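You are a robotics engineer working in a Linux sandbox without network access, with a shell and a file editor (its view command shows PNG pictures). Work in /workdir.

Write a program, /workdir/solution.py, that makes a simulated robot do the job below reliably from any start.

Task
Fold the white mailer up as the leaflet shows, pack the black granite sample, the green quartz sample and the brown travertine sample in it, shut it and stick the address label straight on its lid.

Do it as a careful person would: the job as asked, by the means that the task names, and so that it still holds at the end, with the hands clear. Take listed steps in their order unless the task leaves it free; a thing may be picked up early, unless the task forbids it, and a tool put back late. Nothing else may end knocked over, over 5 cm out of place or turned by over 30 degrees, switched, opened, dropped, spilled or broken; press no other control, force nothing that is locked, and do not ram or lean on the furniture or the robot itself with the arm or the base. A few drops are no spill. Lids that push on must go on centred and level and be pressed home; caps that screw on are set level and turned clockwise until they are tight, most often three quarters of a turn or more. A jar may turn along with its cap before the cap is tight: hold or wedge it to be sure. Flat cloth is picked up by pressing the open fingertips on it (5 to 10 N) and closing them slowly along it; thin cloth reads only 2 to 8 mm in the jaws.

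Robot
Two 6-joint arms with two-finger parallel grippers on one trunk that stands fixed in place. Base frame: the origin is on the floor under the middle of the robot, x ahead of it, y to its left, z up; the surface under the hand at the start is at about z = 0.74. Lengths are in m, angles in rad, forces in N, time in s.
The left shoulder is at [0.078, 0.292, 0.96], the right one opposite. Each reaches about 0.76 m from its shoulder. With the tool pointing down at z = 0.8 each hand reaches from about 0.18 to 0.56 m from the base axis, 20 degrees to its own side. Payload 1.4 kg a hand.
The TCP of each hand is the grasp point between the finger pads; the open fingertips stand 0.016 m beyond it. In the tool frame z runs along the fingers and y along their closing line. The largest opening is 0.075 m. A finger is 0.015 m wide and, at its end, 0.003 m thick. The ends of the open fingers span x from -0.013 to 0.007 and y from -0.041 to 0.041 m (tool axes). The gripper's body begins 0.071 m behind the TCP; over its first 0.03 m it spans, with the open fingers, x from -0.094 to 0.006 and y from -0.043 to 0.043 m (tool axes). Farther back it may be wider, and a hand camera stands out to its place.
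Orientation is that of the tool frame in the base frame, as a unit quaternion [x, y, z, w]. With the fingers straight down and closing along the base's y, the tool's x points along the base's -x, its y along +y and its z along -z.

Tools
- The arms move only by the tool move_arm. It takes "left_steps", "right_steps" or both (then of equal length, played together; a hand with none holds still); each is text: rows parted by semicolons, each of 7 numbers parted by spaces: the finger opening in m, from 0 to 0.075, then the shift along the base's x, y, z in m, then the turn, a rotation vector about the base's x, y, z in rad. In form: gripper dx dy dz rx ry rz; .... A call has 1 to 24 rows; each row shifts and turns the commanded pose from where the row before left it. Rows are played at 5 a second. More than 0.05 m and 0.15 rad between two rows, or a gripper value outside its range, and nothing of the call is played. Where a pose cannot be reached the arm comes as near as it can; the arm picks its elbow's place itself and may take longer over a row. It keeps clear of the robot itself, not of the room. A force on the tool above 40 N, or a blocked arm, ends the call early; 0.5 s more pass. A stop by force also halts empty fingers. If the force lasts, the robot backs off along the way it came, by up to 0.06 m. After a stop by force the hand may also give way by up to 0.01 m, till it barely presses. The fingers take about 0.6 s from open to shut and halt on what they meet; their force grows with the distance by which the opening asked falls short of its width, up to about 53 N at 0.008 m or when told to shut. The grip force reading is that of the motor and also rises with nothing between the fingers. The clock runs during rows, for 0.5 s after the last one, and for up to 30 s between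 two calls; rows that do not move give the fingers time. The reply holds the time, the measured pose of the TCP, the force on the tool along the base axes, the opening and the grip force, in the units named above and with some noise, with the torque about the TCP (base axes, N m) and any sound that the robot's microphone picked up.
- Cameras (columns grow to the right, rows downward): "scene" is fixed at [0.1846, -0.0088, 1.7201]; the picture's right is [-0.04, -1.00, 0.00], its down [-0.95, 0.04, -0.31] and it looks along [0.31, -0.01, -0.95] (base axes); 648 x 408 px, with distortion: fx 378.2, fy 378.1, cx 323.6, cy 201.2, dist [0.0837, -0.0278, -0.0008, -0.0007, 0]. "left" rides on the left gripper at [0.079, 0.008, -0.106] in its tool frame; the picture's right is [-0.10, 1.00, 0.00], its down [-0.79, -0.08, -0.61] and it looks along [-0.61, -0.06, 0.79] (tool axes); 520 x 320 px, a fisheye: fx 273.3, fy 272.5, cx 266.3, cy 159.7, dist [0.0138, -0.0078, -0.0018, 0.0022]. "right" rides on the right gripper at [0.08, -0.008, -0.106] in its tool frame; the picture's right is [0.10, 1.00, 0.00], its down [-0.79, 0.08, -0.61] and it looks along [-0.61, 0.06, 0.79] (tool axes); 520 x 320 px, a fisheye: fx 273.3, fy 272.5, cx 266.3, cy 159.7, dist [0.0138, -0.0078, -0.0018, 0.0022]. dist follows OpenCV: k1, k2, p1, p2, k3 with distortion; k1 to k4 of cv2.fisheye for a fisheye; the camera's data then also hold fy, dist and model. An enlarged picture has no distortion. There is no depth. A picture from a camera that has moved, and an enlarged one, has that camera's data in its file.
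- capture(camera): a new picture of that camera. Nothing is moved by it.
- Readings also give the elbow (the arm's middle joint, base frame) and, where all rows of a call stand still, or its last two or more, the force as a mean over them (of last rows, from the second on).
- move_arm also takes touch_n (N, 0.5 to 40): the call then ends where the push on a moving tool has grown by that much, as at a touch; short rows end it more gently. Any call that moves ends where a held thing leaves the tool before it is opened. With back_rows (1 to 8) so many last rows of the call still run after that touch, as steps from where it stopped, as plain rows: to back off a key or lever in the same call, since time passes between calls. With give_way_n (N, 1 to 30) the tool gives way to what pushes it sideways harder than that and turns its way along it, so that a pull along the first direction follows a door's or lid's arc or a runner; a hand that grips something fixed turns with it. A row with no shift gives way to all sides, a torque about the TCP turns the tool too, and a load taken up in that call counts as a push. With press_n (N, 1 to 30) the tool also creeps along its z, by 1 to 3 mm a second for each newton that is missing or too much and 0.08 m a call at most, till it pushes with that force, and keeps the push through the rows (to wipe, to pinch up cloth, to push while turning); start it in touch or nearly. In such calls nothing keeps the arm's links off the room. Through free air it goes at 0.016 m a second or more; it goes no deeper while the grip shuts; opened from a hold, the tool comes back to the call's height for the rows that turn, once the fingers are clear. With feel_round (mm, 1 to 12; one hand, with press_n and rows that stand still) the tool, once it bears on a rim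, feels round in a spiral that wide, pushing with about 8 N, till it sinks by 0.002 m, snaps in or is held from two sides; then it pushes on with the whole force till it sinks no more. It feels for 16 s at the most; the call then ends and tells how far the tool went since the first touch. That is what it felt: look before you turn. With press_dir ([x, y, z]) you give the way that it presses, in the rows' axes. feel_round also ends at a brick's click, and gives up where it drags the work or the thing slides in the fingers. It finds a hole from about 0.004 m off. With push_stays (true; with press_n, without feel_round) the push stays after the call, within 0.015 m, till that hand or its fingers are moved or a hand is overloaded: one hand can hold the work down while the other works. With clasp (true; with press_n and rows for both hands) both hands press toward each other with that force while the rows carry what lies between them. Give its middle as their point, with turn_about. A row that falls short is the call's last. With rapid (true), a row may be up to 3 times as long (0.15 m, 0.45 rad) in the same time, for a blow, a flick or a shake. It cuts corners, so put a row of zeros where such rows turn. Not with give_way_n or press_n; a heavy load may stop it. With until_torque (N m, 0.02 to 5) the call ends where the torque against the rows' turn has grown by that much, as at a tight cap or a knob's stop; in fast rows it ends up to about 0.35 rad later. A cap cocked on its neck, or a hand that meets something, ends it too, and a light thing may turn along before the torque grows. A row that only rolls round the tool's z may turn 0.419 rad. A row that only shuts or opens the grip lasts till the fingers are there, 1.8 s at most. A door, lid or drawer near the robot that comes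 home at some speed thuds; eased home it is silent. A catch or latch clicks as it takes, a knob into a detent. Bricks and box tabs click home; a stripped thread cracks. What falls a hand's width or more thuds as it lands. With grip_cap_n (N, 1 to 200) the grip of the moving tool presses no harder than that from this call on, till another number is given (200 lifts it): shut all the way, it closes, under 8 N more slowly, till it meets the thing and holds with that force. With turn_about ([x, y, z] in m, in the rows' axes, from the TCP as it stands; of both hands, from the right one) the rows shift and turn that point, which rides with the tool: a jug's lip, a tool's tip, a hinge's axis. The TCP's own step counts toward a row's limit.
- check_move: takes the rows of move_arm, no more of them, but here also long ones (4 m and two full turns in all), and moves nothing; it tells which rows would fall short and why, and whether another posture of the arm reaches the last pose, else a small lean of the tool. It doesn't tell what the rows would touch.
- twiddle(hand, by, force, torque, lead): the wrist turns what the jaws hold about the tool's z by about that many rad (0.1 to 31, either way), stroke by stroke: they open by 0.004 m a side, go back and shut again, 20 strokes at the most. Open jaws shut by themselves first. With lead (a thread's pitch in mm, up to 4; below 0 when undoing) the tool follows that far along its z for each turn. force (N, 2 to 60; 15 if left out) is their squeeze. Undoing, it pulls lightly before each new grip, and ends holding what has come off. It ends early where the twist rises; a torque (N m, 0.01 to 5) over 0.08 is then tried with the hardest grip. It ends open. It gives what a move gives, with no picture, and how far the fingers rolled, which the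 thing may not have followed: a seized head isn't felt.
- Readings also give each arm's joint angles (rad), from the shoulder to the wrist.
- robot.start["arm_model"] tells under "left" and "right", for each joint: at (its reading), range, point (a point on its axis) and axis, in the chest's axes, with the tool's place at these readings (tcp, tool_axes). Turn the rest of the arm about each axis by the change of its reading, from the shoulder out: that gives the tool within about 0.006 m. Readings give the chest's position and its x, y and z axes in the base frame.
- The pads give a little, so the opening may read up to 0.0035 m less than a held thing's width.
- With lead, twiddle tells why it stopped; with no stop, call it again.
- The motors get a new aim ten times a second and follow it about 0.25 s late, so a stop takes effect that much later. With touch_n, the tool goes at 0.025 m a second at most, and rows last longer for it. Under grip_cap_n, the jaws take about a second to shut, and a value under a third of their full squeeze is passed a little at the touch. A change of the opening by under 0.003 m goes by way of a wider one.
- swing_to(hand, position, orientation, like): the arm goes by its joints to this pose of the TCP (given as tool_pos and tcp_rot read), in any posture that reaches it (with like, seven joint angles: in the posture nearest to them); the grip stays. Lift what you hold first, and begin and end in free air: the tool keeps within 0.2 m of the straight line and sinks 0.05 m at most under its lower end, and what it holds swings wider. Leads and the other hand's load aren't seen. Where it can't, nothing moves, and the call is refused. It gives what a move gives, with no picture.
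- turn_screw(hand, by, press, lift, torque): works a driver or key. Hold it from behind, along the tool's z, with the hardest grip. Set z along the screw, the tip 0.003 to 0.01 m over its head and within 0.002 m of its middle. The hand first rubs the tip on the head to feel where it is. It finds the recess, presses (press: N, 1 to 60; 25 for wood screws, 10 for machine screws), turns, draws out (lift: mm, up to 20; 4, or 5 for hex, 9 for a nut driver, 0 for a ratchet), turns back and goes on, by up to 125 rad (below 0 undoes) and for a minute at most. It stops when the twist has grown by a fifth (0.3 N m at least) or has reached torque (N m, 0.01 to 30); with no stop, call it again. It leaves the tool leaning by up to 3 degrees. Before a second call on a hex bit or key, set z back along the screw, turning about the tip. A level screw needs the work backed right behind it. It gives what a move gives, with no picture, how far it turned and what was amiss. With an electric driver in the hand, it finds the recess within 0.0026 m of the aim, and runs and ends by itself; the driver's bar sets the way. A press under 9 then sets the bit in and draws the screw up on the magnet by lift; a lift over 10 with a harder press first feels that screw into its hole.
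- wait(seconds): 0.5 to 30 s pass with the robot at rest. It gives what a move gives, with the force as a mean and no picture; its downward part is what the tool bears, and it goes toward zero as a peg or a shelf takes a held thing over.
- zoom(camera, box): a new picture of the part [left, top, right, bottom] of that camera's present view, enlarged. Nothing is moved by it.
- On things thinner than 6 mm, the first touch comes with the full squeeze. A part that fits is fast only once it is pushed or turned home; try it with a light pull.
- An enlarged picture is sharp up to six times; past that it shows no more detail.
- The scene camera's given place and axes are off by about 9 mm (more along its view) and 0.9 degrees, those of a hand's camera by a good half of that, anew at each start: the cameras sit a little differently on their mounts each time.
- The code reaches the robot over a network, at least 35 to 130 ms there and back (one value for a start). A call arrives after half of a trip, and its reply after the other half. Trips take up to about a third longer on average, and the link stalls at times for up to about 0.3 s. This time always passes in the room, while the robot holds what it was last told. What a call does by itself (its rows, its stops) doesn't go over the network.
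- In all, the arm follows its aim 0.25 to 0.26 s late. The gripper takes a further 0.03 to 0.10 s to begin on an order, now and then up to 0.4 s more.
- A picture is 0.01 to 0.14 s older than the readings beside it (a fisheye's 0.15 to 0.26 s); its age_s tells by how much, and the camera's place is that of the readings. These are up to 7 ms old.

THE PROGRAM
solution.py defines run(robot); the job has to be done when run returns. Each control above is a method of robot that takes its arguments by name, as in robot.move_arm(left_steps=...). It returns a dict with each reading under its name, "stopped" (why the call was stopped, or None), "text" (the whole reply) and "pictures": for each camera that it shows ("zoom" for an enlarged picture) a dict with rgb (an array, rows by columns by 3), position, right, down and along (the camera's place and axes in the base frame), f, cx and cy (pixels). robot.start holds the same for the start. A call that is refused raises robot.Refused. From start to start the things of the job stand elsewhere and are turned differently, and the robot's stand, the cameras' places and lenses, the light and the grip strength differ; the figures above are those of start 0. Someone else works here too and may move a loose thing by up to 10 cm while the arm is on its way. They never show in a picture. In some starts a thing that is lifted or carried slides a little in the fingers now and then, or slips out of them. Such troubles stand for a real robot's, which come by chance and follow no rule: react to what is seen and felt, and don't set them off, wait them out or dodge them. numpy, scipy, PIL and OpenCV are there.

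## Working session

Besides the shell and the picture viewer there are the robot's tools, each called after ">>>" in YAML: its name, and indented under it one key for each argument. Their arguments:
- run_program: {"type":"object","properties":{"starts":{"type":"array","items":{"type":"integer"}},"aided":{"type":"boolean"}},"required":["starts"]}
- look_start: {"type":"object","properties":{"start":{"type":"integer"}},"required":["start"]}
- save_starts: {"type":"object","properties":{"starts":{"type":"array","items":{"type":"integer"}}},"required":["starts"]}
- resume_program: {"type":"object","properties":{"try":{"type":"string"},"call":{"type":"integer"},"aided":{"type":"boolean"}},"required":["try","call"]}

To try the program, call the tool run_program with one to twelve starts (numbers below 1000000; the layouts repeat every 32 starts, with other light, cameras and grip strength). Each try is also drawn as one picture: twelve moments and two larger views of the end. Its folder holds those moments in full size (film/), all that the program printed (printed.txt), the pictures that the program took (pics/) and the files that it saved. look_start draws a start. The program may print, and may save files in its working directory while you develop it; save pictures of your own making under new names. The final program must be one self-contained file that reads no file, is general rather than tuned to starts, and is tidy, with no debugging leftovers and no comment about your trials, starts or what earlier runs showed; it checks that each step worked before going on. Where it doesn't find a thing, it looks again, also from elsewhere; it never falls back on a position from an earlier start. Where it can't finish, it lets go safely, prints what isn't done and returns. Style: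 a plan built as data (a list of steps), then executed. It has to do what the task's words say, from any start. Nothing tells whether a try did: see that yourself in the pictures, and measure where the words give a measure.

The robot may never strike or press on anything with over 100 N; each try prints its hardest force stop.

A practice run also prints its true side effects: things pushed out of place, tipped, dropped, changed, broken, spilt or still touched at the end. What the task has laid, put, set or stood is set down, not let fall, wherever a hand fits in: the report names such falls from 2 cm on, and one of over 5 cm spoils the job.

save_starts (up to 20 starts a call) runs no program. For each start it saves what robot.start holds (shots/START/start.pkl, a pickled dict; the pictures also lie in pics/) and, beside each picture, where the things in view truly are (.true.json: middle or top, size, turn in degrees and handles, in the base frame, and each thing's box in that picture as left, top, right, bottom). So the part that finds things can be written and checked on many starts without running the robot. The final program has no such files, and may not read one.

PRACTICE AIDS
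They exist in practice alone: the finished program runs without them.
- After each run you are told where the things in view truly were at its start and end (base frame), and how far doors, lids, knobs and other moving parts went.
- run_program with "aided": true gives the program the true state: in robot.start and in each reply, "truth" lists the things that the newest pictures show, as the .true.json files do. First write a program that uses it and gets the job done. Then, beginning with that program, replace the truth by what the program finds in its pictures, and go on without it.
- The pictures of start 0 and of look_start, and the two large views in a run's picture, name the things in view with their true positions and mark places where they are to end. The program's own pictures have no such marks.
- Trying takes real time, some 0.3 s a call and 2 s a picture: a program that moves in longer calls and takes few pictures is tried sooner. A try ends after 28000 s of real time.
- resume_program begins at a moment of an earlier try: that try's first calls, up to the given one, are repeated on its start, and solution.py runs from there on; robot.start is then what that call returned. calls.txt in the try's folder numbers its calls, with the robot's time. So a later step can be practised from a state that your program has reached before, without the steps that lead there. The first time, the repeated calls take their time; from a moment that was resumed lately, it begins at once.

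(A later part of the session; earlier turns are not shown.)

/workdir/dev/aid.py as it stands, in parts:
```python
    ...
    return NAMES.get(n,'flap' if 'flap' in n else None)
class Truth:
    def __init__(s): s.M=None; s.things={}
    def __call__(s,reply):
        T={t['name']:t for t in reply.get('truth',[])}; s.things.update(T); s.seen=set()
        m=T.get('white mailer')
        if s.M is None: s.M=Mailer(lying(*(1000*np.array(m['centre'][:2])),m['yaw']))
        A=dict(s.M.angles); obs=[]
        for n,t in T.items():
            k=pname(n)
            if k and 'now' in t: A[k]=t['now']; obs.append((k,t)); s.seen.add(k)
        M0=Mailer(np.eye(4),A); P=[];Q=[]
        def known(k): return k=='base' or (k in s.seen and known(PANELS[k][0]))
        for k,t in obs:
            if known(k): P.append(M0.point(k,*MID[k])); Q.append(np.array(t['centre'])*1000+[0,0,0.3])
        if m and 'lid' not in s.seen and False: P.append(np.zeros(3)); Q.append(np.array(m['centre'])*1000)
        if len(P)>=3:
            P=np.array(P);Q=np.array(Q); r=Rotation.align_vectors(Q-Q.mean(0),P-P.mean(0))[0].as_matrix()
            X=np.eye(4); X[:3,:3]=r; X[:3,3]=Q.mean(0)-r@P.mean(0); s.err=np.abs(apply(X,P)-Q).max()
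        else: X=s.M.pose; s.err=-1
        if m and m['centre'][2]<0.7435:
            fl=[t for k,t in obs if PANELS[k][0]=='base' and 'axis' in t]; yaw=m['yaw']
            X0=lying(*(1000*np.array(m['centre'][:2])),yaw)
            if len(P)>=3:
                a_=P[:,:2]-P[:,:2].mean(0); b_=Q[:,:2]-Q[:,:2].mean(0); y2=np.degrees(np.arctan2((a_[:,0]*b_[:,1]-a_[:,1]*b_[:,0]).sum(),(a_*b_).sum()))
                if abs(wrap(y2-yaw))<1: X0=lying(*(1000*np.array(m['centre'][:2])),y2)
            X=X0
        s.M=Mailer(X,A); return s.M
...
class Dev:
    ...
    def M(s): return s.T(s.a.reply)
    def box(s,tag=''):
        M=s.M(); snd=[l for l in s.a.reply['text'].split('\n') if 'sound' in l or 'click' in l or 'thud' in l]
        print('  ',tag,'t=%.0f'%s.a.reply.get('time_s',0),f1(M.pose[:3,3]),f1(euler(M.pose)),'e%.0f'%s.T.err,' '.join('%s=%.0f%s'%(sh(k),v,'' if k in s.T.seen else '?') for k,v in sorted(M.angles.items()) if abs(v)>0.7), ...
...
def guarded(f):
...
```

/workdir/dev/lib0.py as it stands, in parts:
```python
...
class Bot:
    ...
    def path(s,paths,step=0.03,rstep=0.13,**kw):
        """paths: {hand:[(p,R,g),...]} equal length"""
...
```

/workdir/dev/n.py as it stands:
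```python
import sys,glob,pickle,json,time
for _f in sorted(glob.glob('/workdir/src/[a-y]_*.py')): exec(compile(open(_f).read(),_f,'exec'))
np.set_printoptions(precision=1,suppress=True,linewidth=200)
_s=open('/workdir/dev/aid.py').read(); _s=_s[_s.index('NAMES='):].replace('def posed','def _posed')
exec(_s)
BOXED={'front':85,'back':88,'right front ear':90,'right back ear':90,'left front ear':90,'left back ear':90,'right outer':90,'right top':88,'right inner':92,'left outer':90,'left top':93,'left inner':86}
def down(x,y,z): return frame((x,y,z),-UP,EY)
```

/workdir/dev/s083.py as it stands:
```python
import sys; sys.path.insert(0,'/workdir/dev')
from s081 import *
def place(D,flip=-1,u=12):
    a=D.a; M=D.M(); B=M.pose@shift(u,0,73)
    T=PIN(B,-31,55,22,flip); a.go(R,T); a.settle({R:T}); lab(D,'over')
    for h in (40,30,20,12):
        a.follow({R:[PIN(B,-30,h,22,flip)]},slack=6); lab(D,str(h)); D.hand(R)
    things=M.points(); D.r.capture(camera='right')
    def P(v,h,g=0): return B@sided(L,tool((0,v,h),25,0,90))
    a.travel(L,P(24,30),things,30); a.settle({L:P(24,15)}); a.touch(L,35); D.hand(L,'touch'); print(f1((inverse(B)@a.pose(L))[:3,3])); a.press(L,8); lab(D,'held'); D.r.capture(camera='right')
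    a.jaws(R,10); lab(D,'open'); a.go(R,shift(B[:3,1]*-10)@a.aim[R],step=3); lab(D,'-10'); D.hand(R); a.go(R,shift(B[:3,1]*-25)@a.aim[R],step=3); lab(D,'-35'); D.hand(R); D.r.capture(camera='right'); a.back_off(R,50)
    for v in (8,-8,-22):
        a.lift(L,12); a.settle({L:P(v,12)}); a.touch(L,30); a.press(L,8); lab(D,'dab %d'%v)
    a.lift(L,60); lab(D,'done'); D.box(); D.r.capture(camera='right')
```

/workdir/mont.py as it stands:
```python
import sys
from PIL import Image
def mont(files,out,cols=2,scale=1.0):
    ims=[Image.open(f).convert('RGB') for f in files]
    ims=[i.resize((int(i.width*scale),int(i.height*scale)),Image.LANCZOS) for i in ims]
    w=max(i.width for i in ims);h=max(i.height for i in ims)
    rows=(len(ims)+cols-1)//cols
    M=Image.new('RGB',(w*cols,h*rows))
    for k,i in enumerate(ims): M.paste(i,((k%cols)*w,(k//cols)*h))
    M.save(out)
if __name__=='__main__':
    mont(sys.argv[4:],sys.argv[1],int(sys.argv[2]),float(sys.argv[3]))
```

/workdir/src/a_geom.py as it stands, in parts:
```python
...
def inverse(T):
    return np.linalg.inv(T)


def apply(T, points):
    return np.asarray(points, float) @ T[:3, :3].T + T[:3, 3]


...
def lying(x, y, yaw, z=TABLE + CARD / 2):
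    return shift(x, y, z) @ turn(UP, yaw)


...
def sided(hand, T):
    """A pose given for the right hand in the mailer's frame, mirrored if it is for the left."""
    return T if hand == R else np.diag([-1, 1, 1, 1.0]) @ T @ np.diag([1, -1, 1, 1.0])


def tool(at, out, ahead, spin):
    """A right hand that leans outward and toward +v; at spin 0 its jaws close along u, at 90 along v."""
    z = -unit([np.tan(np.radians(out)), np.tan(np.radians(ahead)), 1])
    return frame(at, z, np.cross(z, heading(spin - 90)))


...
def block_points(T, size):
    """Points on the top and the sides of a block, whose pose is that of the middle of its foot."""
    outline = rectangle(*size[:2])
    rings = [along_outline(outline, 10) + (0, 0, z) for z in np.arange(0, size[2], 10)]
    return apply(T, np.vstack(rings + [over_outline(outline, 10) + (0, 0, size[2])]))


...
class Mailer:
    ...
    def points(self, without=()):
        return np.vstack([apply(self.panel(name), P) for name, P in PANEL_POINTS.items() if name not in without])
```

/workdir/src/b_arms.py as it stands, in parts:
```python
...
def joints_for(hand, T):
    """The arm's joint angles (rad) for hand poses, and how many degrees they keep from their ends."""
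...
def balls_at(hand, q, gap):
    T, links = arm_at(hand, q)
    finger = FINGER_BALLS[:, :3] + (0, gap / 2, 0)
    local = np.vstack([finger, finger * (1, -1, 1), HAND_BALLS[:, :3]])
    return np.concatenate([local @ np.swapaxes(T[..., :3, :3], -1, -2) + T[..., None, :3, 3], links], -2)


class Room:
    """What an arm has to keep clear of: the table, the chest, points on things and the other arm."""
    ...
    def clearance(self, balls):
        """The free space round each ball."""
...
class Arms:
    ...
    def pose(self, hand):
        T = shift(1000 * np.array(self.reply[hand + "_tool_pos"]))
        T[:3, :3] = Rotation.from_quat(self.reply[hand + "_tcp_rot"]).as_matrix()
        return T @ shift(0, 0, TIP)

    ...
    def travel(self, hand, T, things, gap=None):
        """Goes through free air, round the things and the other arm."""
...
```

View /workdir/pics/m.png

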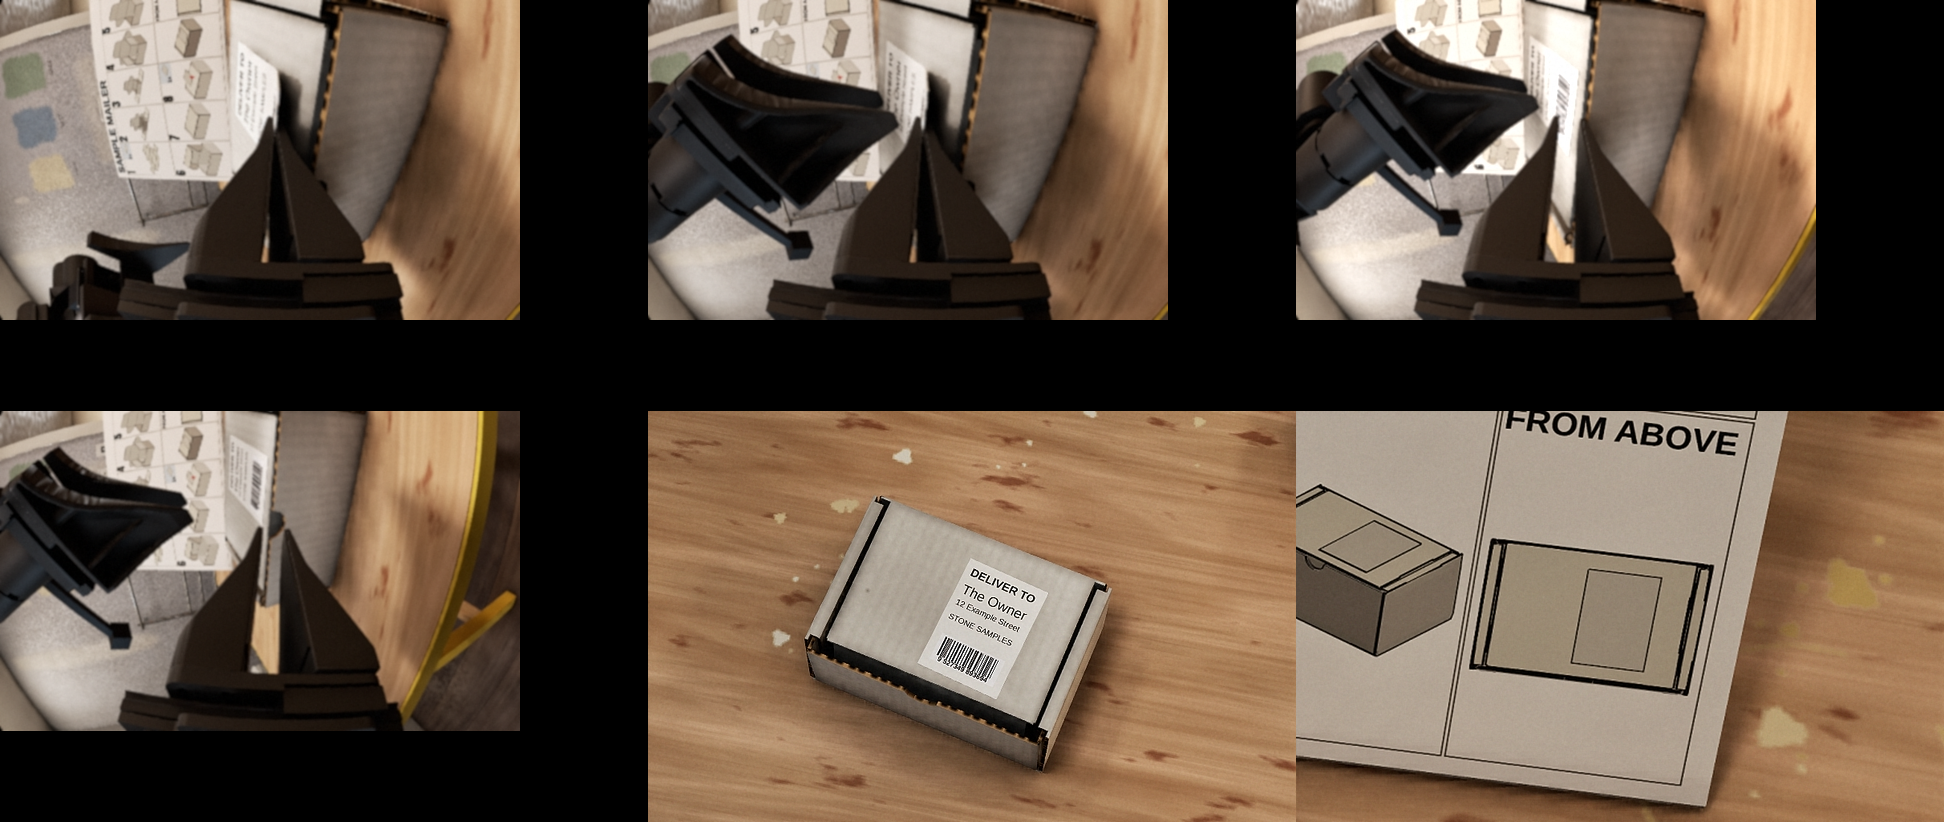

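```bash
cd /workdir; python mont.py pics/m.png 4 0.75 $(for k in $(seq 0 15); do echo shots/$k/pics/000_scene.png; done)
```

```text
(no output)
```

View /workdir/pics/m.png

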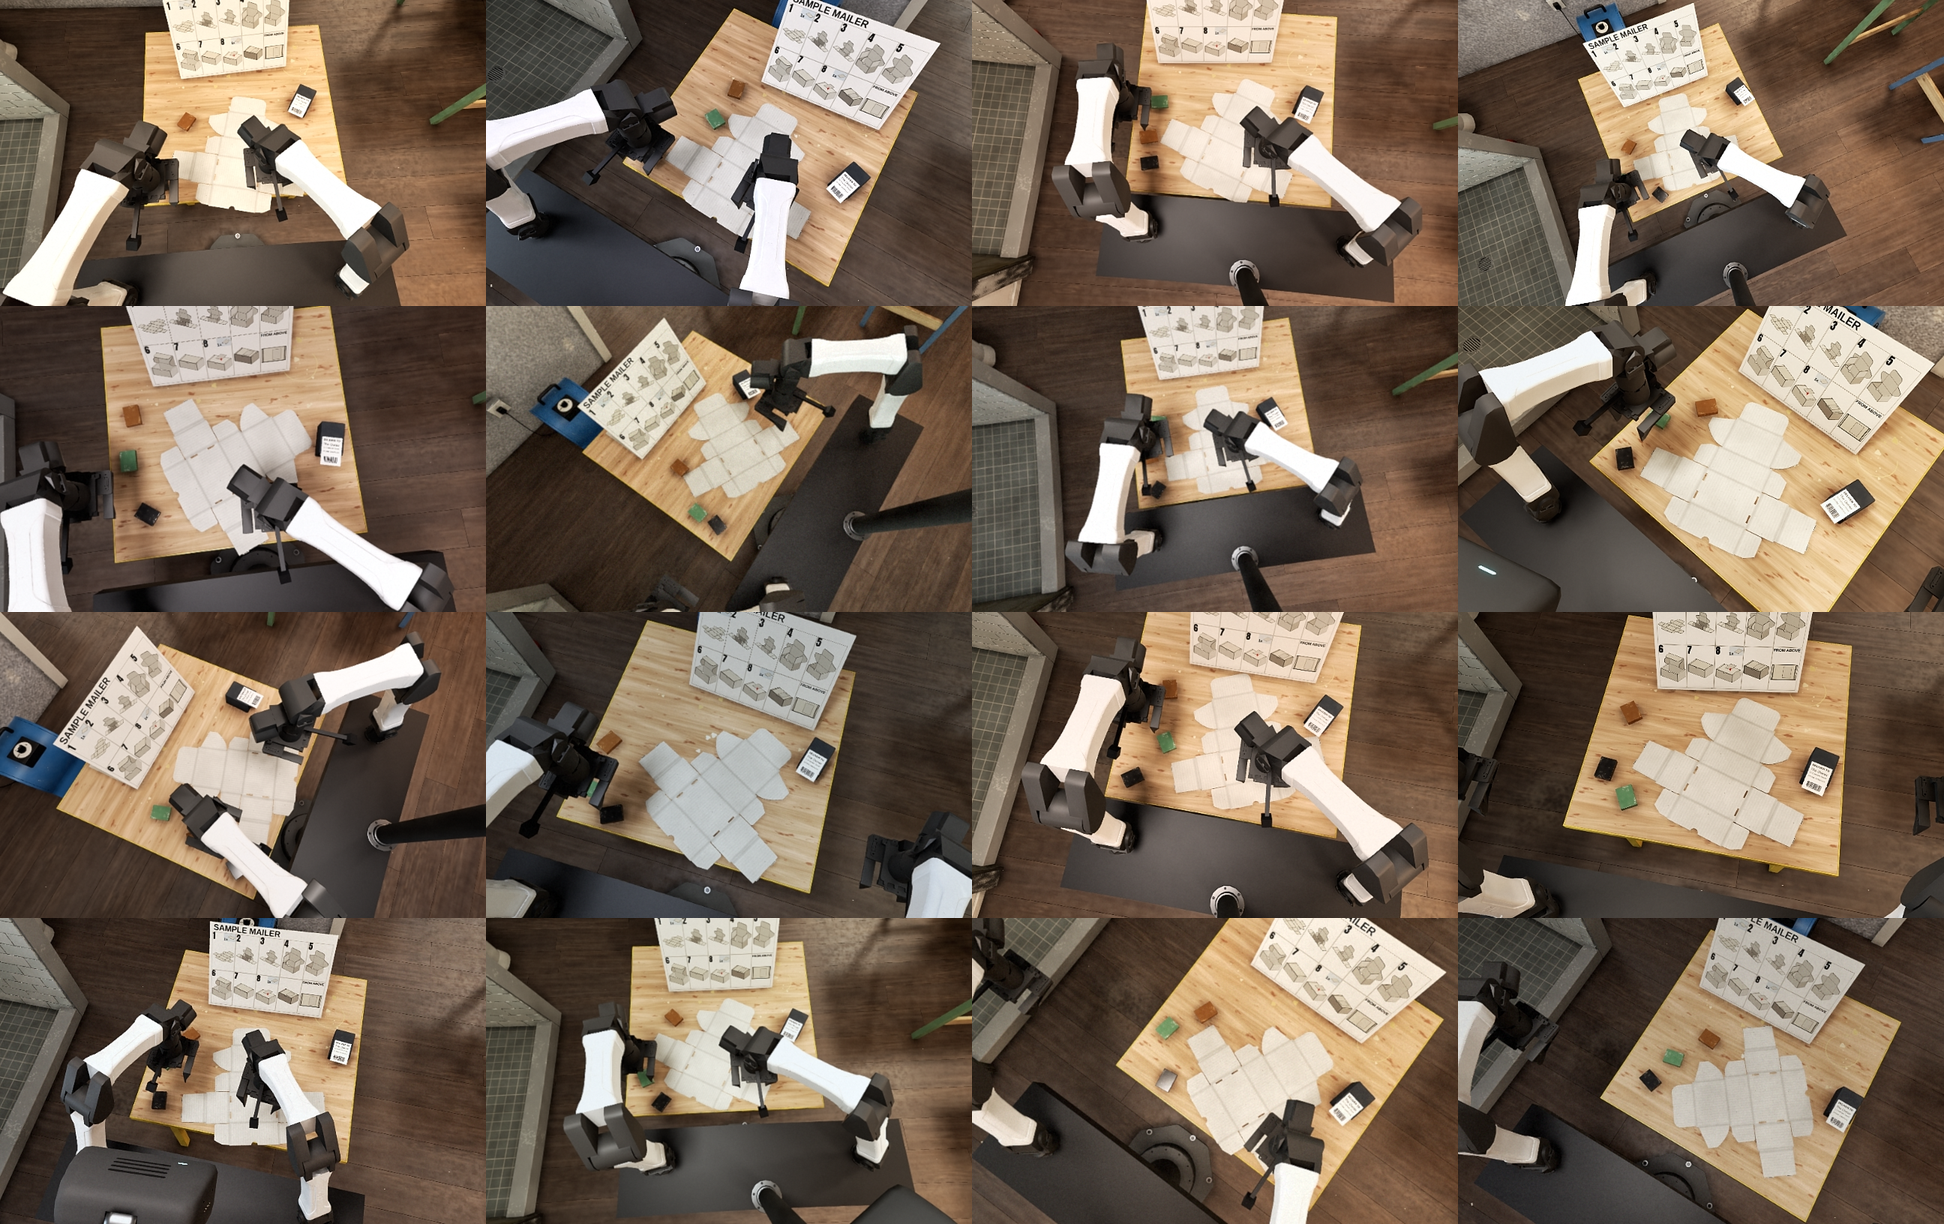

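```bash
cd /workdir; cat shots/0/pics/000_right.json; echo; cat runs/083_start12/pics/$(ls runs/083_start12/pics | grep zoom.json | head -1); echo; cat > dev/gather.py <<'E'
import sys; sys.path.insert(0,'/workdir/dev')
from n import *
MOUNT={L:(79,8,-122),R:(80,-8,-122)}
def gather(D,n=12):
    a=D.a; rng=np.random.default_rng(int(abs(a.pose(L)[0,3]*100))); out=[]
    things=np.array([[2000.,0,0]])
    def keep(tag,r): out.append(dict(tag=tag,pic=list(r['pictures'].values())[0],read={k:v for k,v in r.items() if k not in('pictures','text')}))
    for h in SIDE: a.travel(h,down(290,-SIDE[h]*400,920),things,75)
    r=D.r.capture(camera='scene'); keep('scene',r); a.reply=r; M=D.M(); D.box()
    p=r['pictures']['scene']; C=np.array([p['right'],p['down'],p['along']]); Q=(M.points()-1000*np.array(p['position']))@C.T; q=Q[:,:2]/Q[:,2:]*p['f']+[p['cx'],p['cy']]
    keep('zoom',D.r.zoom(camera='scene',box=[int(x) for x in (*np.maximum(q.min(0)-20,0),*np.minimum(q.max(0)+20,(647,407)))]))
    things=np.vstack([M.points()+(0,0,30),block_points(lying(850,0,0,740),(200,700,300))]); B=lying(*M.pose[:2,3],-90)
    for h in SIDE:
        k=0
        while k<n:
            T=B@sided(h,tool((rng.uniform(-60,160),rng.uniform(-100,120),rng.uniform(90,190)),rng.uniform(-10,65),rng.uniform(-65,15),rng.uniform(-80,110)))
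            q,sp=joints_for(h,T)
            if sp<6 or Room(things).clearance(balls_at(h,q,75)).min()<15: continue
            P=apply(inverse(T),M.points())-MOUNT[h]; P/=np.linalg.norm(P,axis=1)[:,None]
            if np.mean((P@[-0.61,0,0.79]>0.6)&(np.abs(P@[-0.79,0,-0.61]+0.1)<0.4))<0.35: continue
            try: a.travel(h,T,things,75)
            except Trouble as e: print(e); continue
            keep(h,D.r.capture(camera=h)); k+=1
        a.travel(h,down(290,-SIDE[h]*400,920),things,75)
    pickle.dump(dict(M=M.pose,shots=out,things=D.T.things),open('data.pkl','wb'))
E
cat > solution.py <<'E'
import sys; sys.path.insert(0,'/workdir/dev')
from gather import *
run=guarded(gather)
E
```

```text
{"position": [0.2373, -0.1103, 1.0581], "right": [-0.0979, 0.9952, 0.0053], "down": [0.7871, 0.0741, 0.6123], "along": [0.6089, 0.0641, -0.7906], "f": 273.3, "cx": 266.3, "cy": 159.7, "fy": 272.5, "dist": [0.0138, -0.0078, -0.0018, 0.0022], "model": "fisheye", "age_s": 0.244}
{"position": [-0.0407, -0.1413, 2.0294], "right": [0.1902, -0.9817, 0.0], "down": [-0.8974, -0.1739, -0.4056], "along": [0.3982, 0.0772, -0.9141], "f": 2030.0, "cx": 262.6, "cy": 116.3, "age_s": 0.091}
```

>>> run_program:
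  starts: [0,2,7,9]
  aided: true

```text
start 0: the program crashed; ended at 6 s after 4 calls; force stops 0; side effects: none; picture: runs/084_start0/film.png
truly, at the start (base frame, m): white mailer middle [0.411, -0.019, 0.741], turned -103.0 degrees; black granite sample middle [0.384, 0.251, 0.748], turned 6.0 degrees; white mailer inside top [0.415, -0.02, 0.743], turned -103.0 degrees; green quartz sample middle [0.552, 0.275, 0.748], turned 57.0 degrees; brown travertine sample middle [0.618, 0.158, 0.748], turned -125.0 degrees; address label middle [0.633, -0.259, 0.8], turned -121.0 degrees; white mailer right front ear middle [0.301, -0.101, 0.741], turned to -0.0 degrees (shut 90.0, open 0.0); white mailer right outer wall middle [0.385, -0.137, 0.741], turned to -0.0 degrees (shut 90.0, open 0.0); white mailer right wall top middle [0.376, -0.177, 0.741], turned to 0.0 degrees (shut 90.0, open 0.0); white mailer front wall middle [0.322, 0.001, 0.741], turned to -0.0 degrees (shut 90.0, open 0.0); white mailer right inner wall middle [0.368, -0.216, 0.741], turned to 0.0 degrees (shut 90.0, open 0.0); white mailer right back ear middle [0.477, -0.14, 0.741], turned to 0.0 degrees (shut 90.0, open 0.0); white mailer back wall middle [0.501, -0.039, 0.741], turned to -0.0 degrees (shut 90.0, open 0.0); white mailer left front ear middle [0.346, 0.102, 0.741], turned to -0.0 degrees (shut 90.0, open 0.0); white mailer left outer wall middle [0.438, 0.099, 0.741], turned to -0.0 degrees (shut 90.0, open 0.0); white mailer right lid wing middle [0.566, -0.156, 0.741], turned to 0.0 degrees (shut 90.0, open 0.0)
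truly, at the end (base frame, m): white mailer middle [0.411, -0.019, 0.741], turned -103.0 degrees; black granite sample middle [0.384, 0.251, 0.748], turned 6.0 degrees; white mailer inside top [0.415, -0.02, 0.743], turned -103.0 degrees; green quartz sample middle [0.552, 0.275, 0.748], turned 57.0 degrees; brown travertine sample middle [0.618, 0.158, 0.748], turned -125.0 degrees; address label middle [0.633, -0.259, 0.8], turned -121.0 degrees; white mailer right inner wall middle [0.368, -0.216, 0.741], turned to 0.0 degrees (shut 90.0, open 0.0); white mailer right wall top middle [0.376, -0.177, 0.741], turned to 0.0 degrees (shut 90.0, open 0.0); white mailer left inner wall middle [0.455, 0.178, 0.741], turned to 0.0 degrees (shut 90.0, open 0.0); white mailer right outer wall middle [0.385, -0.137, 0.741], turned to -0.0 degrees (shut 90.0, open 0.0); white mailer right front ear middle [0.301, -0.101, 0.741], turned to -0.0 degrees (shut 90.0, open 0.0); white mailer left front ear middle [0.346, 0.102, 0.741], turned to -0.0 degrees (shut 90.0, open 0.0); white mailer left wall top middle [0.447, 0.139, 0.741], turned to 0.0 degrees (shut 90.0, open 0.0); white mailer right back ear middle [0.477, -0.14, 0.741], turned to 0.0 degrees (shut 90.0, open 0.0); white mailer left outer wall middle [0.438, 0.099, 0.741], turned to -0.0 degrees (shut 90.0, open 0.0); white mailer right lid wing middle [0.566, -0.156, 0.741], turned to 0.0 degrees (shut 90.0, open 0.0)
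truly, parts that move: white mailer right front ear turns from 90 (shut) to 0 (open) degrees: -0 at the start, -0 to -0 on the way, -0 at the end; white mailer right outer wall turns from 90 (shut) to 0 (open) degrees: -0 at the start, -0 to -0 on the way, -0 at the end; white mailer right wall top turns from 90 (shut) to 0 (open) degrees: 0 at the start, 0 to 0 on the way, 0 at the end; white mailer front wall turns from 90 (shut) to 0 (open) degrees: -0 at the start, -0 to -0 on the way, -0 at the end; white mailer right inner wall turns from 90 (shut) to 0 (open) degrees: 0 at the start, 0 to 0 on the way, 0 at the end; white mailer right back ear turns from 90 (shut) to 0 (open) degrees: 0 at the start, 0 to 0 on the way, 0 at the end; white mailer back wall turns from 90 (shut) to 0 (open) degrees: -0 at the start, -0 to -0 on the way, -0 at the end; white mailer left front ear turns from 90 (shut) to 0 (open) degrees: -0 at the start, -0 to -0 on the way, -0 at the end
<string>:24: UserWarning: Optimal rotation is not uniquely or poorly defined for the given sets of vectors.
Traceback (most recent call last):
  File "<string>", line 57, in run
  File "/workdir/dev/gather.py", line 21, in gather
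    try: a.travel(h,T,things,75)
         ~~~~~~~~^^^^^^^^^^^^^^^
  File "/workdir/src/b_arms.py", line 222, in travel
    self.unload(hand)
    ~~~~~~~~~~~^^^^^^
  File "/workdir/src/b_arms.py", line 236, in unload
    self.aim.update({hand: self.pose(hand) for hand in hands})
                           ~~~~~~~~~^^^^^^
  File "/workdir/src/b_arms.py", line 137, in pose
    T = shift(1000 * np.array(self.reply[hand + "_tool_pos"]))
                              ~~~~~~~~~~^^^^^^^^^^^^^^^^^^^^
KeyError: 'left_tool_pos'

start 2: the program crashed; ended at 5 s after 4 calls; force stops 0; side effects: none; picture: runs/084_start2/film.png
truly, at the start (base frame, m): white mailer middle [0.311, 0.075, 0.741], turned -110.0 degrees; black granite sample middle [0.271, 0.343, 0.748], turned -167.0 degrees; white mailer inside top [0.315, 0.074, 0.743], turned -110.0 degrees; green quartz sample middle [0.495, 0.332, 0.748], turned -171.0 degrees; brown travertine sample middle [0.365, 0.357, 0.748], turned 14.0 degrees; address label middle [0.493, -0.184, 0.8], turned -110.0 degrees; white mailer right outer wall middle [0.27, -0.038, 0.741], turned to -0.0 degrees (shut 90.0, open 0.0); white mailer right wall top middle [0.256, -0.077, 0.741], turned to 0.0 degrees (shut 90.0, open 0.0); white mailer right front ear middle [0.191, 0.009, 0.741], turned to -0.0 degrees (shut 90.0, open 0.0); white mailer right back ear middle [0.36, -0.053, 0.741], turned to 0.0 degrees (shut 90.0, open 0.0); white mailer right inner wall middle [0.242, -0.114, 0.741], turned to 0.0 degrees (shut 90.0, open 0.0); white mailer left inner wall middle [0.381, 0.265, 0.741], turned to 0.0 degrees (shut 90.0, open 0.0); white mailer front wall middle [0.226, 0.107, 0.741], turned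 to -0.0 degrees (shut 90.0, open 0.0); white mailer left wall top middle [0.367, 0.227, 0.741], turned to 0.0 degrees (shut 90.0, open 0.0); white mailer back wall middle [0.397, 0.044, 0.741], turned to -0.0 degrees (shut 90.0, open 0.0); white mailer left outer wall middle [0.353, 0.189, 0.741], turned to -0.0 degrees (shut 90.0, open 0.0)
truly, at the end (base frame, m): white mailer middle [0.311, 0.075, 0.741], turned -110.0 degrees; black granite sample middle [0.271, 0.343, 0.748], turned -167.0 degrees; white mailer inside top [0.315, 0.074, 0.743], turned -110.0 degrees; green quartz sample middle [0.495, 0.332, 0.748], turned -171.0 degrees; brown travertine sample middle [0.365, 0.357, 0.748], turned 14.0 degrees; address label middle [0.493, -0.184, 0.8], turned -110.0 degrees; white mailer left inner wall middle [0.381, 0.265, 0.741], turned to 0.0 degrees (shut 90.0, open 0.0); white mailer left wall top middle [0.367, 0.227, 0.741], turned to 0.0 degrees (shut 90.0, open 0.0); white mailer left front ear middle [0.263, 0.204, 0.741], turned to -0.0 degrees (shut 90.0, open 0.0); white mailer left outer wall middle [0.353, 0.189, 0.741], turned to -0.0 degrees (shut 90.0, open 0.0); white mailer left back ear middle [0.432, 0.142, 0.741], turned to 0.0 degrees (shut 90.0, open 0.0); white mailer right inner wall middle [0.242, -0.114, 0.741], turned to 0.0 degrees (shut 90.0, open 0.0); white mailer front wall middle [0.226, 0.107, 0.741], turned to -0.0 degrees (shut 90.0, open 0.0); label feeder middle [0.526, -0.196, 0.77], turned -110.0 degrees; white mailer right wall top middle [0.256, -0.077, 0.741], turned to 0.0 degrees (shut 90.0, open 0.0); white mailer right back ear middle [0.36, -0.053, 0.741], turned to 0.0 degrees (shut 90.0, open 0.0)
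truly, parts that move: white mailer right outer wall turns from 90 (shut) to 0 (open) degrees: -0 at the start, -0 to -0 on the way, -0 at the end; white mailer right wall top turns from 90 (shut) to 0 (open) degrees: 0 at the start, 0 to 0 on the way, 0 at the end; white mailer right front ear turns from 90 (shut) to 0 (open) degrees: -0 at the start, -0 to -0 on the way, -0 at the end; white mailer right back ear turns from 90 (shut) to 0 (open) degrees: 0 at the start, 0 to 0 on the way, 0 at the end; white mailer right inner wall turns from 90 (shut) to 0 (open) degrees: 0 at the start, 0 to 0 on the way, 0 at the end; white mailer left inner wall turns from 90 (shut) to 0 (open) degrees: 0 at the start, 0 to 0 on the way, 0 at the end; white mailer front wall turns from 90 (shut) to 0 (open) degrees: -0 at the start, -0 to -0 on the way, -0 at the end; white mailer left wall top turns from 90 (shut) to 0 (open) degrees: 0 at the start, 0 to 0 on the way, 0 at the end
Traceback (most recent call last):
  File "<string>", line 57, in run
  File "/workdir/dev/gather.py", line 21, in gather
    try: a.travel(h,T,things,75)
         ~~~~~~~~^^^^^^^^^^^^^^^
  File "/workdir/src/b_arms.py", line 222, in travel
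    self.unload(hand)
    ~~~~~~~~~~~^^^^^^
  File "/workdir/src/b_arms.py", line 236, in unload
    self.aim.update({hand: self.pose(hand) for hand in hands})
                           ~~~~~~~~~^^^^^^
  File "/workdir/src/b_arms.py", line 137, in pose
    T = shift(1000 * np.array(self.reply[hand + "_tool_pos"]))
                              ~~~~~~~~~~^^^^^^^^^^^^^^^^^^^^
KeyError: 'left_tool_pos'

start 7: the program crashed; ended at 4 s after 4 calls; force stops 0; side effects: none; picture: runs/084_start7/film.png
truly, at the start (base frame, m): white mailer middle [0.386, 0.014, 0.741], turned -75.0 degrees; black granite sample middle [0.289, 0.298, 0.748], turned 142.0 degrees; white mailer inside top [0.39, 0.015, 0.743], turned -75.0 degrees; green quartz sample middle [0.442, 0.315, 0.748], turned 10.0 degrees; brown travertine sample middle [0.559, 0.231, 0.748], turned -129.0 degrees; address label middle [0.54, -0.224, 0.8], turned -108.0 degrees; white mailer left inner wall middle [0.336, 0.21, 0.741], turned to 0.0 degrees (shut 90.0, open 0.0); white mailer left wall top middle [0.346, 0.171, 0.741], turned to 0.0 degrees (shut 90.0, open 0.0); white mailer left outer wall middle [0.356, 0.132, 0.741], turned to -0.0 degrees (shut 90.0, open 0.0); white mailer left front ear middle [0.273, 0.093, 0.741], turned to -0.0 degrees (shut 90.0, open 0.0); white mailer left back ear middle [0.447, 0.138, 0.741], turned to 0.0 degrees (shut 90.0, open 0.0); white mailer left lid wing middle [0.536, 0.156, 0.741], turned to 0.0 degrees (shut 90.0, open 0.0); white mailer front wall middle [0.298, -0.008, 0.741], turned to -0.0 degrees (shut 90.0, open 0.0); white mailer right inner wall middle [0.437, -0.181, 0.741], turned to 0.0 degrees (shut 90.0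, open 0.0); label feeder middle [0.574, -0.235, 0.77], turned -108.0 degrees; white mailer back wall middle [0.475, 0.037, 0.741], turned to -0.0 degrees (shut 90.0, open 0.0)
truly, at the end (base frame, m): white mailer middle [0.386, 0.014, 0.741], turned -75.0 degrees; black granite sample middle [0.289, 0.298, 0.748], turned 142.0 degrees; white mailer inside top [0.39, 0.015, 0.743], turned -75.0 degrees; green quartz sample middle [0.442, 0.315, 0.748], turned 10.0 degrees; brown travertine sample middle [0.559, 0.231, 0.748], turned -129.0 degrees; address label middle [0.54, -0.224, 0.8], turned -108.0 degrees; white mailer left inner wall middle [0.336, 0.21, 0.741], turned to 0.0 degrees (shut 90.0, open 0.0); white mailer left wall top middle [0.346, 0.171, 0.741], turned to 0.0 degrees (shut 90.0, open 0.0); white mailer right inner wall middle [0.437, -0.181, 0.741], turned to 0.0 degrees (shut 90.0, open 0.0); white mailer left outer wall middle [0.356, 0.132, 0.741], turned to -0.0 degrees (shut 90.0, open 0.0); white mailer right wall top middle [0.427, -0.142, 0.741], turned to 0.0 degrees (shut 90.0, open 0.0); white mailer right front ear middle [0.325, -0.109, 0.741], turned to -0.0 degrees (shut 90.0, open 0.0); white mailer left back ear middle [0.447, 0.138, 0.741], turned to 0.0 degrees (shut 90.0, open 0.0); white mailer left front ear middle [0.273, 0.093, 0.741], turned to -0.0 degrees (shut 90.0, open 0.0); label feeder middle [0.574, -0.235, 0.77], turned -108.0 degrees; white mailer right outer wall middle [0.417, -0.103, 0.741], turned to -0.0 degrees (shut 90.0, open 0.0)
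truly, parts that move: white mailer left inner wall turns from 90 (shut) to 0 (open) degrees: 0 at the start, 0 to 0 on the way, 0 at the end; white mailer left wall top turns from 90 (shut) to 0 (open) degrees: 0 at the start, 0 to 0 on the way, 0 at the end; white mailer left outer wall turns from 90 (shut) to 0 (open) degrees: -0 at the start, -0 to -0 on the way, -0 at the end; white mailer left front ear turns from 90 (shut) to 0 (open) degrees: -0 at the start, -0 to -0 on the way, -0 at the end; white mailer left back ear turns from 90 (shut) to 0 (open) degrees: 0 at the start, 0 to 0 on the way, 0 at the end; white mailer left lid wing turns from 90 (shut) to 0 (open) degrees: 0 at the start, 0 to 0 on the way, 0 at the end; white mailer front wall turns from 90 (shut) to 0 (open) degrees: -0 at the start, -0 to -0 on the way, -0 at the end; white mailer right inner wall turns from 90 (shut) to 0 (open) degrees: 0 at the start, 0 to 0 on the way, 0 at the end
<string>:24: UserWarning: Optimal rotation is not uniquely or poorly defined for the given sets of vectors.
Traceback (most recent call last):
  File "<string>", line 57, in run
  File "/workdir/dev/gather.py", line 21, in gather
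    try: a.travel(h,T,things,75)
         ~~~~~~~~^^^^^^^^^^^^^^^
  File "/workdir/src/b_arms.py", line 222, in travel
    self.unload(hand)
    ~~~~~~~~~~~^^^^^^
  File "/workdir/src/b_arms.py", line 236, in unload
    self.aim.update({hand: self.pose(hand) for hand in hands})
                           ~~~~~~~~~^^^^^^
  File "/workdir/src/b_arms.py", line 137, in pose
    T = shift(1000 * np.array(self.reply[hand + "_tool_pos"]))
                              ~~~~~~~~~~^^^^^^^^^^^^^^^^^^^^
KeyError: 'left_tool_pos'

start 9: the program crashed; ended at 3 s after 4 calls; force stops 0; side effects: none; picture: runs/084_start9/film.png
truly, at the start (base frame, m): white mailer middle [0.41, 0.033, 0.741], turned -120.0 degrees; black granite sample middle [0.316, 0.275, 0.748], turned 27.0 degrees; white mailer inside top [0.414, 0.031, 0.743], turned -120.0 degrees; green quartz sample middle [0.37, 0.367, 0.748], turned 173.0 degrees; brown travertine sample middle [0.517, 0.366, 0.748], turned 66.0 degrees; address label middle [0.597, -0.224, 0.8], turned -107.0 degrees; white mailer left front ear middle [0.383, 0.168, 0.741], turned to -0.0 degrees (shut 90.0, open 0.0); white mailer front wall middle [0.331, 0.078, 0.741], turned to -0.0 degrees (shut 90.0, open 0.0); white mailer left wall top middle [0.49, 0.173, 0.741], turned to 0.0 degrees (shut 90.0, open 0.0); white mailer left outer wall middle [0.47, 0.138, 0.741], turned to -0.0 degrees (shut 90.0, open 0.0); white mailer right inner wall middle [0.31, -0.143, 0.741], turned to 0.0 degrees (shut 90.0, open 0.0); white mailer left inner wall middle [0.51, 0.208, 0.741], turned to 0.0 degrees (shut 90.0, open 0.0); white mailer right wall top middle [0.33, -0.108, 0.741], turned to 0.0 degrees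 (shut 90.0, open 0.0); white mailer right front ear middle [0.28, -0.013, 0.741], turned to -0.0 degrees (shut 90.0, open 0.0); white mailer right back ear middle [0.437, -0.102, 0.741], turned to 0.0 degrees (shut 90.0, open 0.0); white mailer right outer wall middle [0.35, -0.073, 0.741], turned to -0.0 degrees (shut 90.0, open 0.0)
truly, at the end (base frame, m): white mailer middle [0.41, 0.033, 0.741], turned -120.0 degrees; black granite sample middle [0.316, 0.275, 0.748], turned 27.0 degrees; white mailer inside top [0.414, 0.031, 0.743], turned -120.0 degrees; green quartz sample middle [0.37, 0.367, 0.748], turned 173.0 degrees; brown travertine sample middle [0.517, 0.366, 0.748], turned 66.0 degrees; address label middle [0.597, -0.224, 0.8], turned -107.0 degrees; white mailer left front ear middle [0.383, 0.168, 0.741], turned to -0.0 degrees (shut 90.0, open 0.0); white mailer right inner wall middle [0.31, -0.143, 0.741], turned to 0.0 degrees (shut 90.0, open 0.0); white mailer right wall top middle [0.33, -0.108, 0.741], turned to 0.0 degrees (shut 90.0, open 0.0); white mailer left inner wall middle [0.51, 0.208, 0.741], turned to 0.0 degrees (shut 90.0, open 0.0); white mailer left wall top middle [0.49, 0.173, 0.741], turned to 0.0 degrees (shut 90.0, open 0.0); white mailer left outer wall middle [0.47, 0.138, 0.741], turned to -0.0 degrees (shut 90.0, open 0.0); white mailer front wall middle [0.331, 0.078, 0.741], turned to -0.0 degrees (shut 90.0, open 0.0); white mailer right back ear middle [0.437, -0.102, 0.741], turned to 0.0 degrees (shut 90.0, open 0.0); white mailer right outer wall middle [0.35, -0.073, 0.741], turned to -0.0 degrees (shut 90.0, open 0.0); white mailer right lid wing middle [0.518, -0.143, 0.741], turned to 0.0 degrees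 (shut 90.0, open 0.0)
truly, parts that move: white mailer left front ear turns from 90 (shut) to 0 (open) degrees: -0 at the start, -0 to -0 on the way, -0 at the end; white mailer front wall turns from 90 (shut) to 0 (open) degrees: -0 at the start, -0 to -0 on the way, -0 at the end; white mailer left wall top turns from 90 (shut) to 0 (open) degrees: 0 at the start, 0 to 0 on the way, 0 at the end; white mailer left outer wall turns from 90 (shut) to 0 (open) degrees: -0 at the start, -0 to -0 on the way, -0 at the end; white mailer right inner wall turns from 90 (shut) to 0 (open) degrees: 0 at the start, 0 to 0 on the way, 0 at the end; white mailer left inner wall turns from 90 (shut) to 0 (open) degrees: 0 at the start, 0 to 0 on the way, 0 at the end; white mailer right wall top turns from 90 (shut) to 0 (open) degrees: 0 at the start, 0 to 0 on the way, 0 at the end; white mailer right front ear turns from 90 (shut) to 0 (open) degrees: -0 at the start, -0 to -0 on the way, -0 at the end
Traceback (most recent call last):
  File "<string>", line 57, in run
  File "/workdir/dev/gather.py", line 21, in gather
    try: a.travel(h,T,things,75)
         ~~~~~~~~^^^^^^^^^^^^^^^
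  File "/workdir/src/b_arms.py", line 222, in travel
    self.unload(hand)
    ~~~~~~~~~~~^^^^^^
  File "/workdir/src/b_arms.py", line 236, in unload
    self.aim.update({hand: self.pose(hand) for hand in hands})
                           ~~~~~~~~~^^^^^^
  File "/workdir/src/b_arms.py", line 137, in pose
    T = shift(1000 * np.array(self.reply[hand + "_tool_pos"]))
                              ~~~~~~~~~~^^^^^^^^^^^^^^^^^^^^
KeyError: 'left_tool_pos'
```

```bash
cd /workdir; ls -d runs/08[4-9]*; cat runs/08[4-9]*/log.txt; python mont.py pics/m.png 4 0.9 $(ls runs/084*/pics/*right.png | head -4) $(ls runs/085*/pics/*left.png | head -4) $(ls runs/086*/pics/*right.png | head -4) $(ls runs/087*/pics/*left.png | head -4)
```

```text
runs/084_start0
runs/084_start2
runs/084_start7
runs/084_start9
    t=0 (411 -19 742) (-103 0 0) e0 
    t=0 (311 75 742) (-110 0 0) e0 
    t=0 (386 14 742) (-75 0 0) e0 
    t=0 (410 33 742) (-120 0 0) e0 ls: cannot access 'runs/085*/pics/*left.png': No such file or directory
ls: cannot access 'runs/086*/pics/*right.png': No such file or directory
ls: cannot access 'runs/087*/pics/*left.png': No such file or directory
```

View /workdir/pics/m.png

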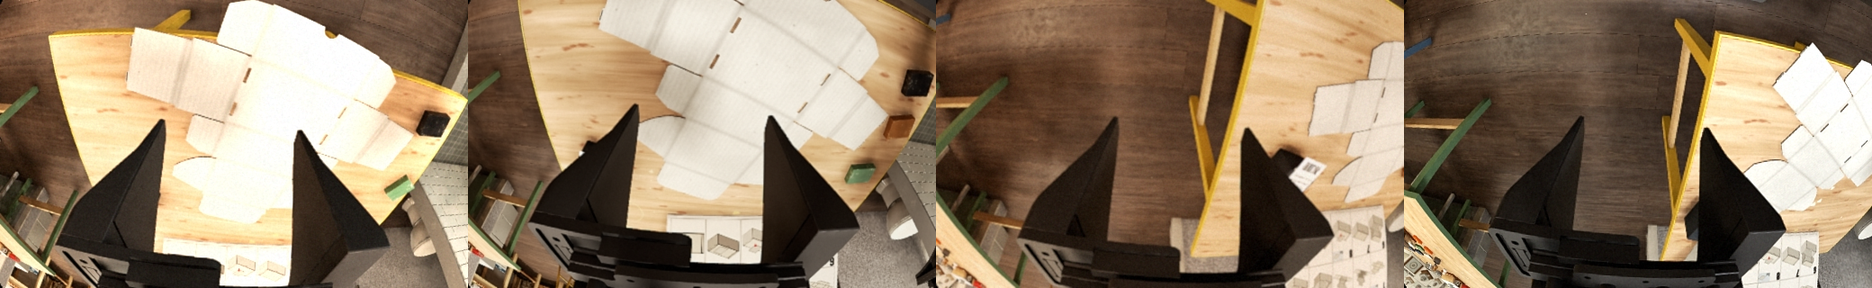

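```bash
cd /workdir; python - <<'E'
s=open('dev/gather.py').read()
s=s.replace("keep('scene',r); a.reply=r; M=D.M(); D.box()","keep('scene',r); M=D.T(r)").replace("for k,v in r.items() if k not in('pictures','text')}","for k,v in a.reply.items() if k not in('pictures','text')}")
open('dev/gather.py','w').write(s)
s=open('dev/aid.py').read()
s=s.replace("except Trouble as e:\n            print('TROUBLE',e)","except Exception as e:\n            print('TROUBLE',repr(e))").replace("class Truth:","import warnings; warnings.simplefilter('ignore')\nclass Truth:")
open('dev/aid.py','w').write(s)
E
```

```text
(no output)
```

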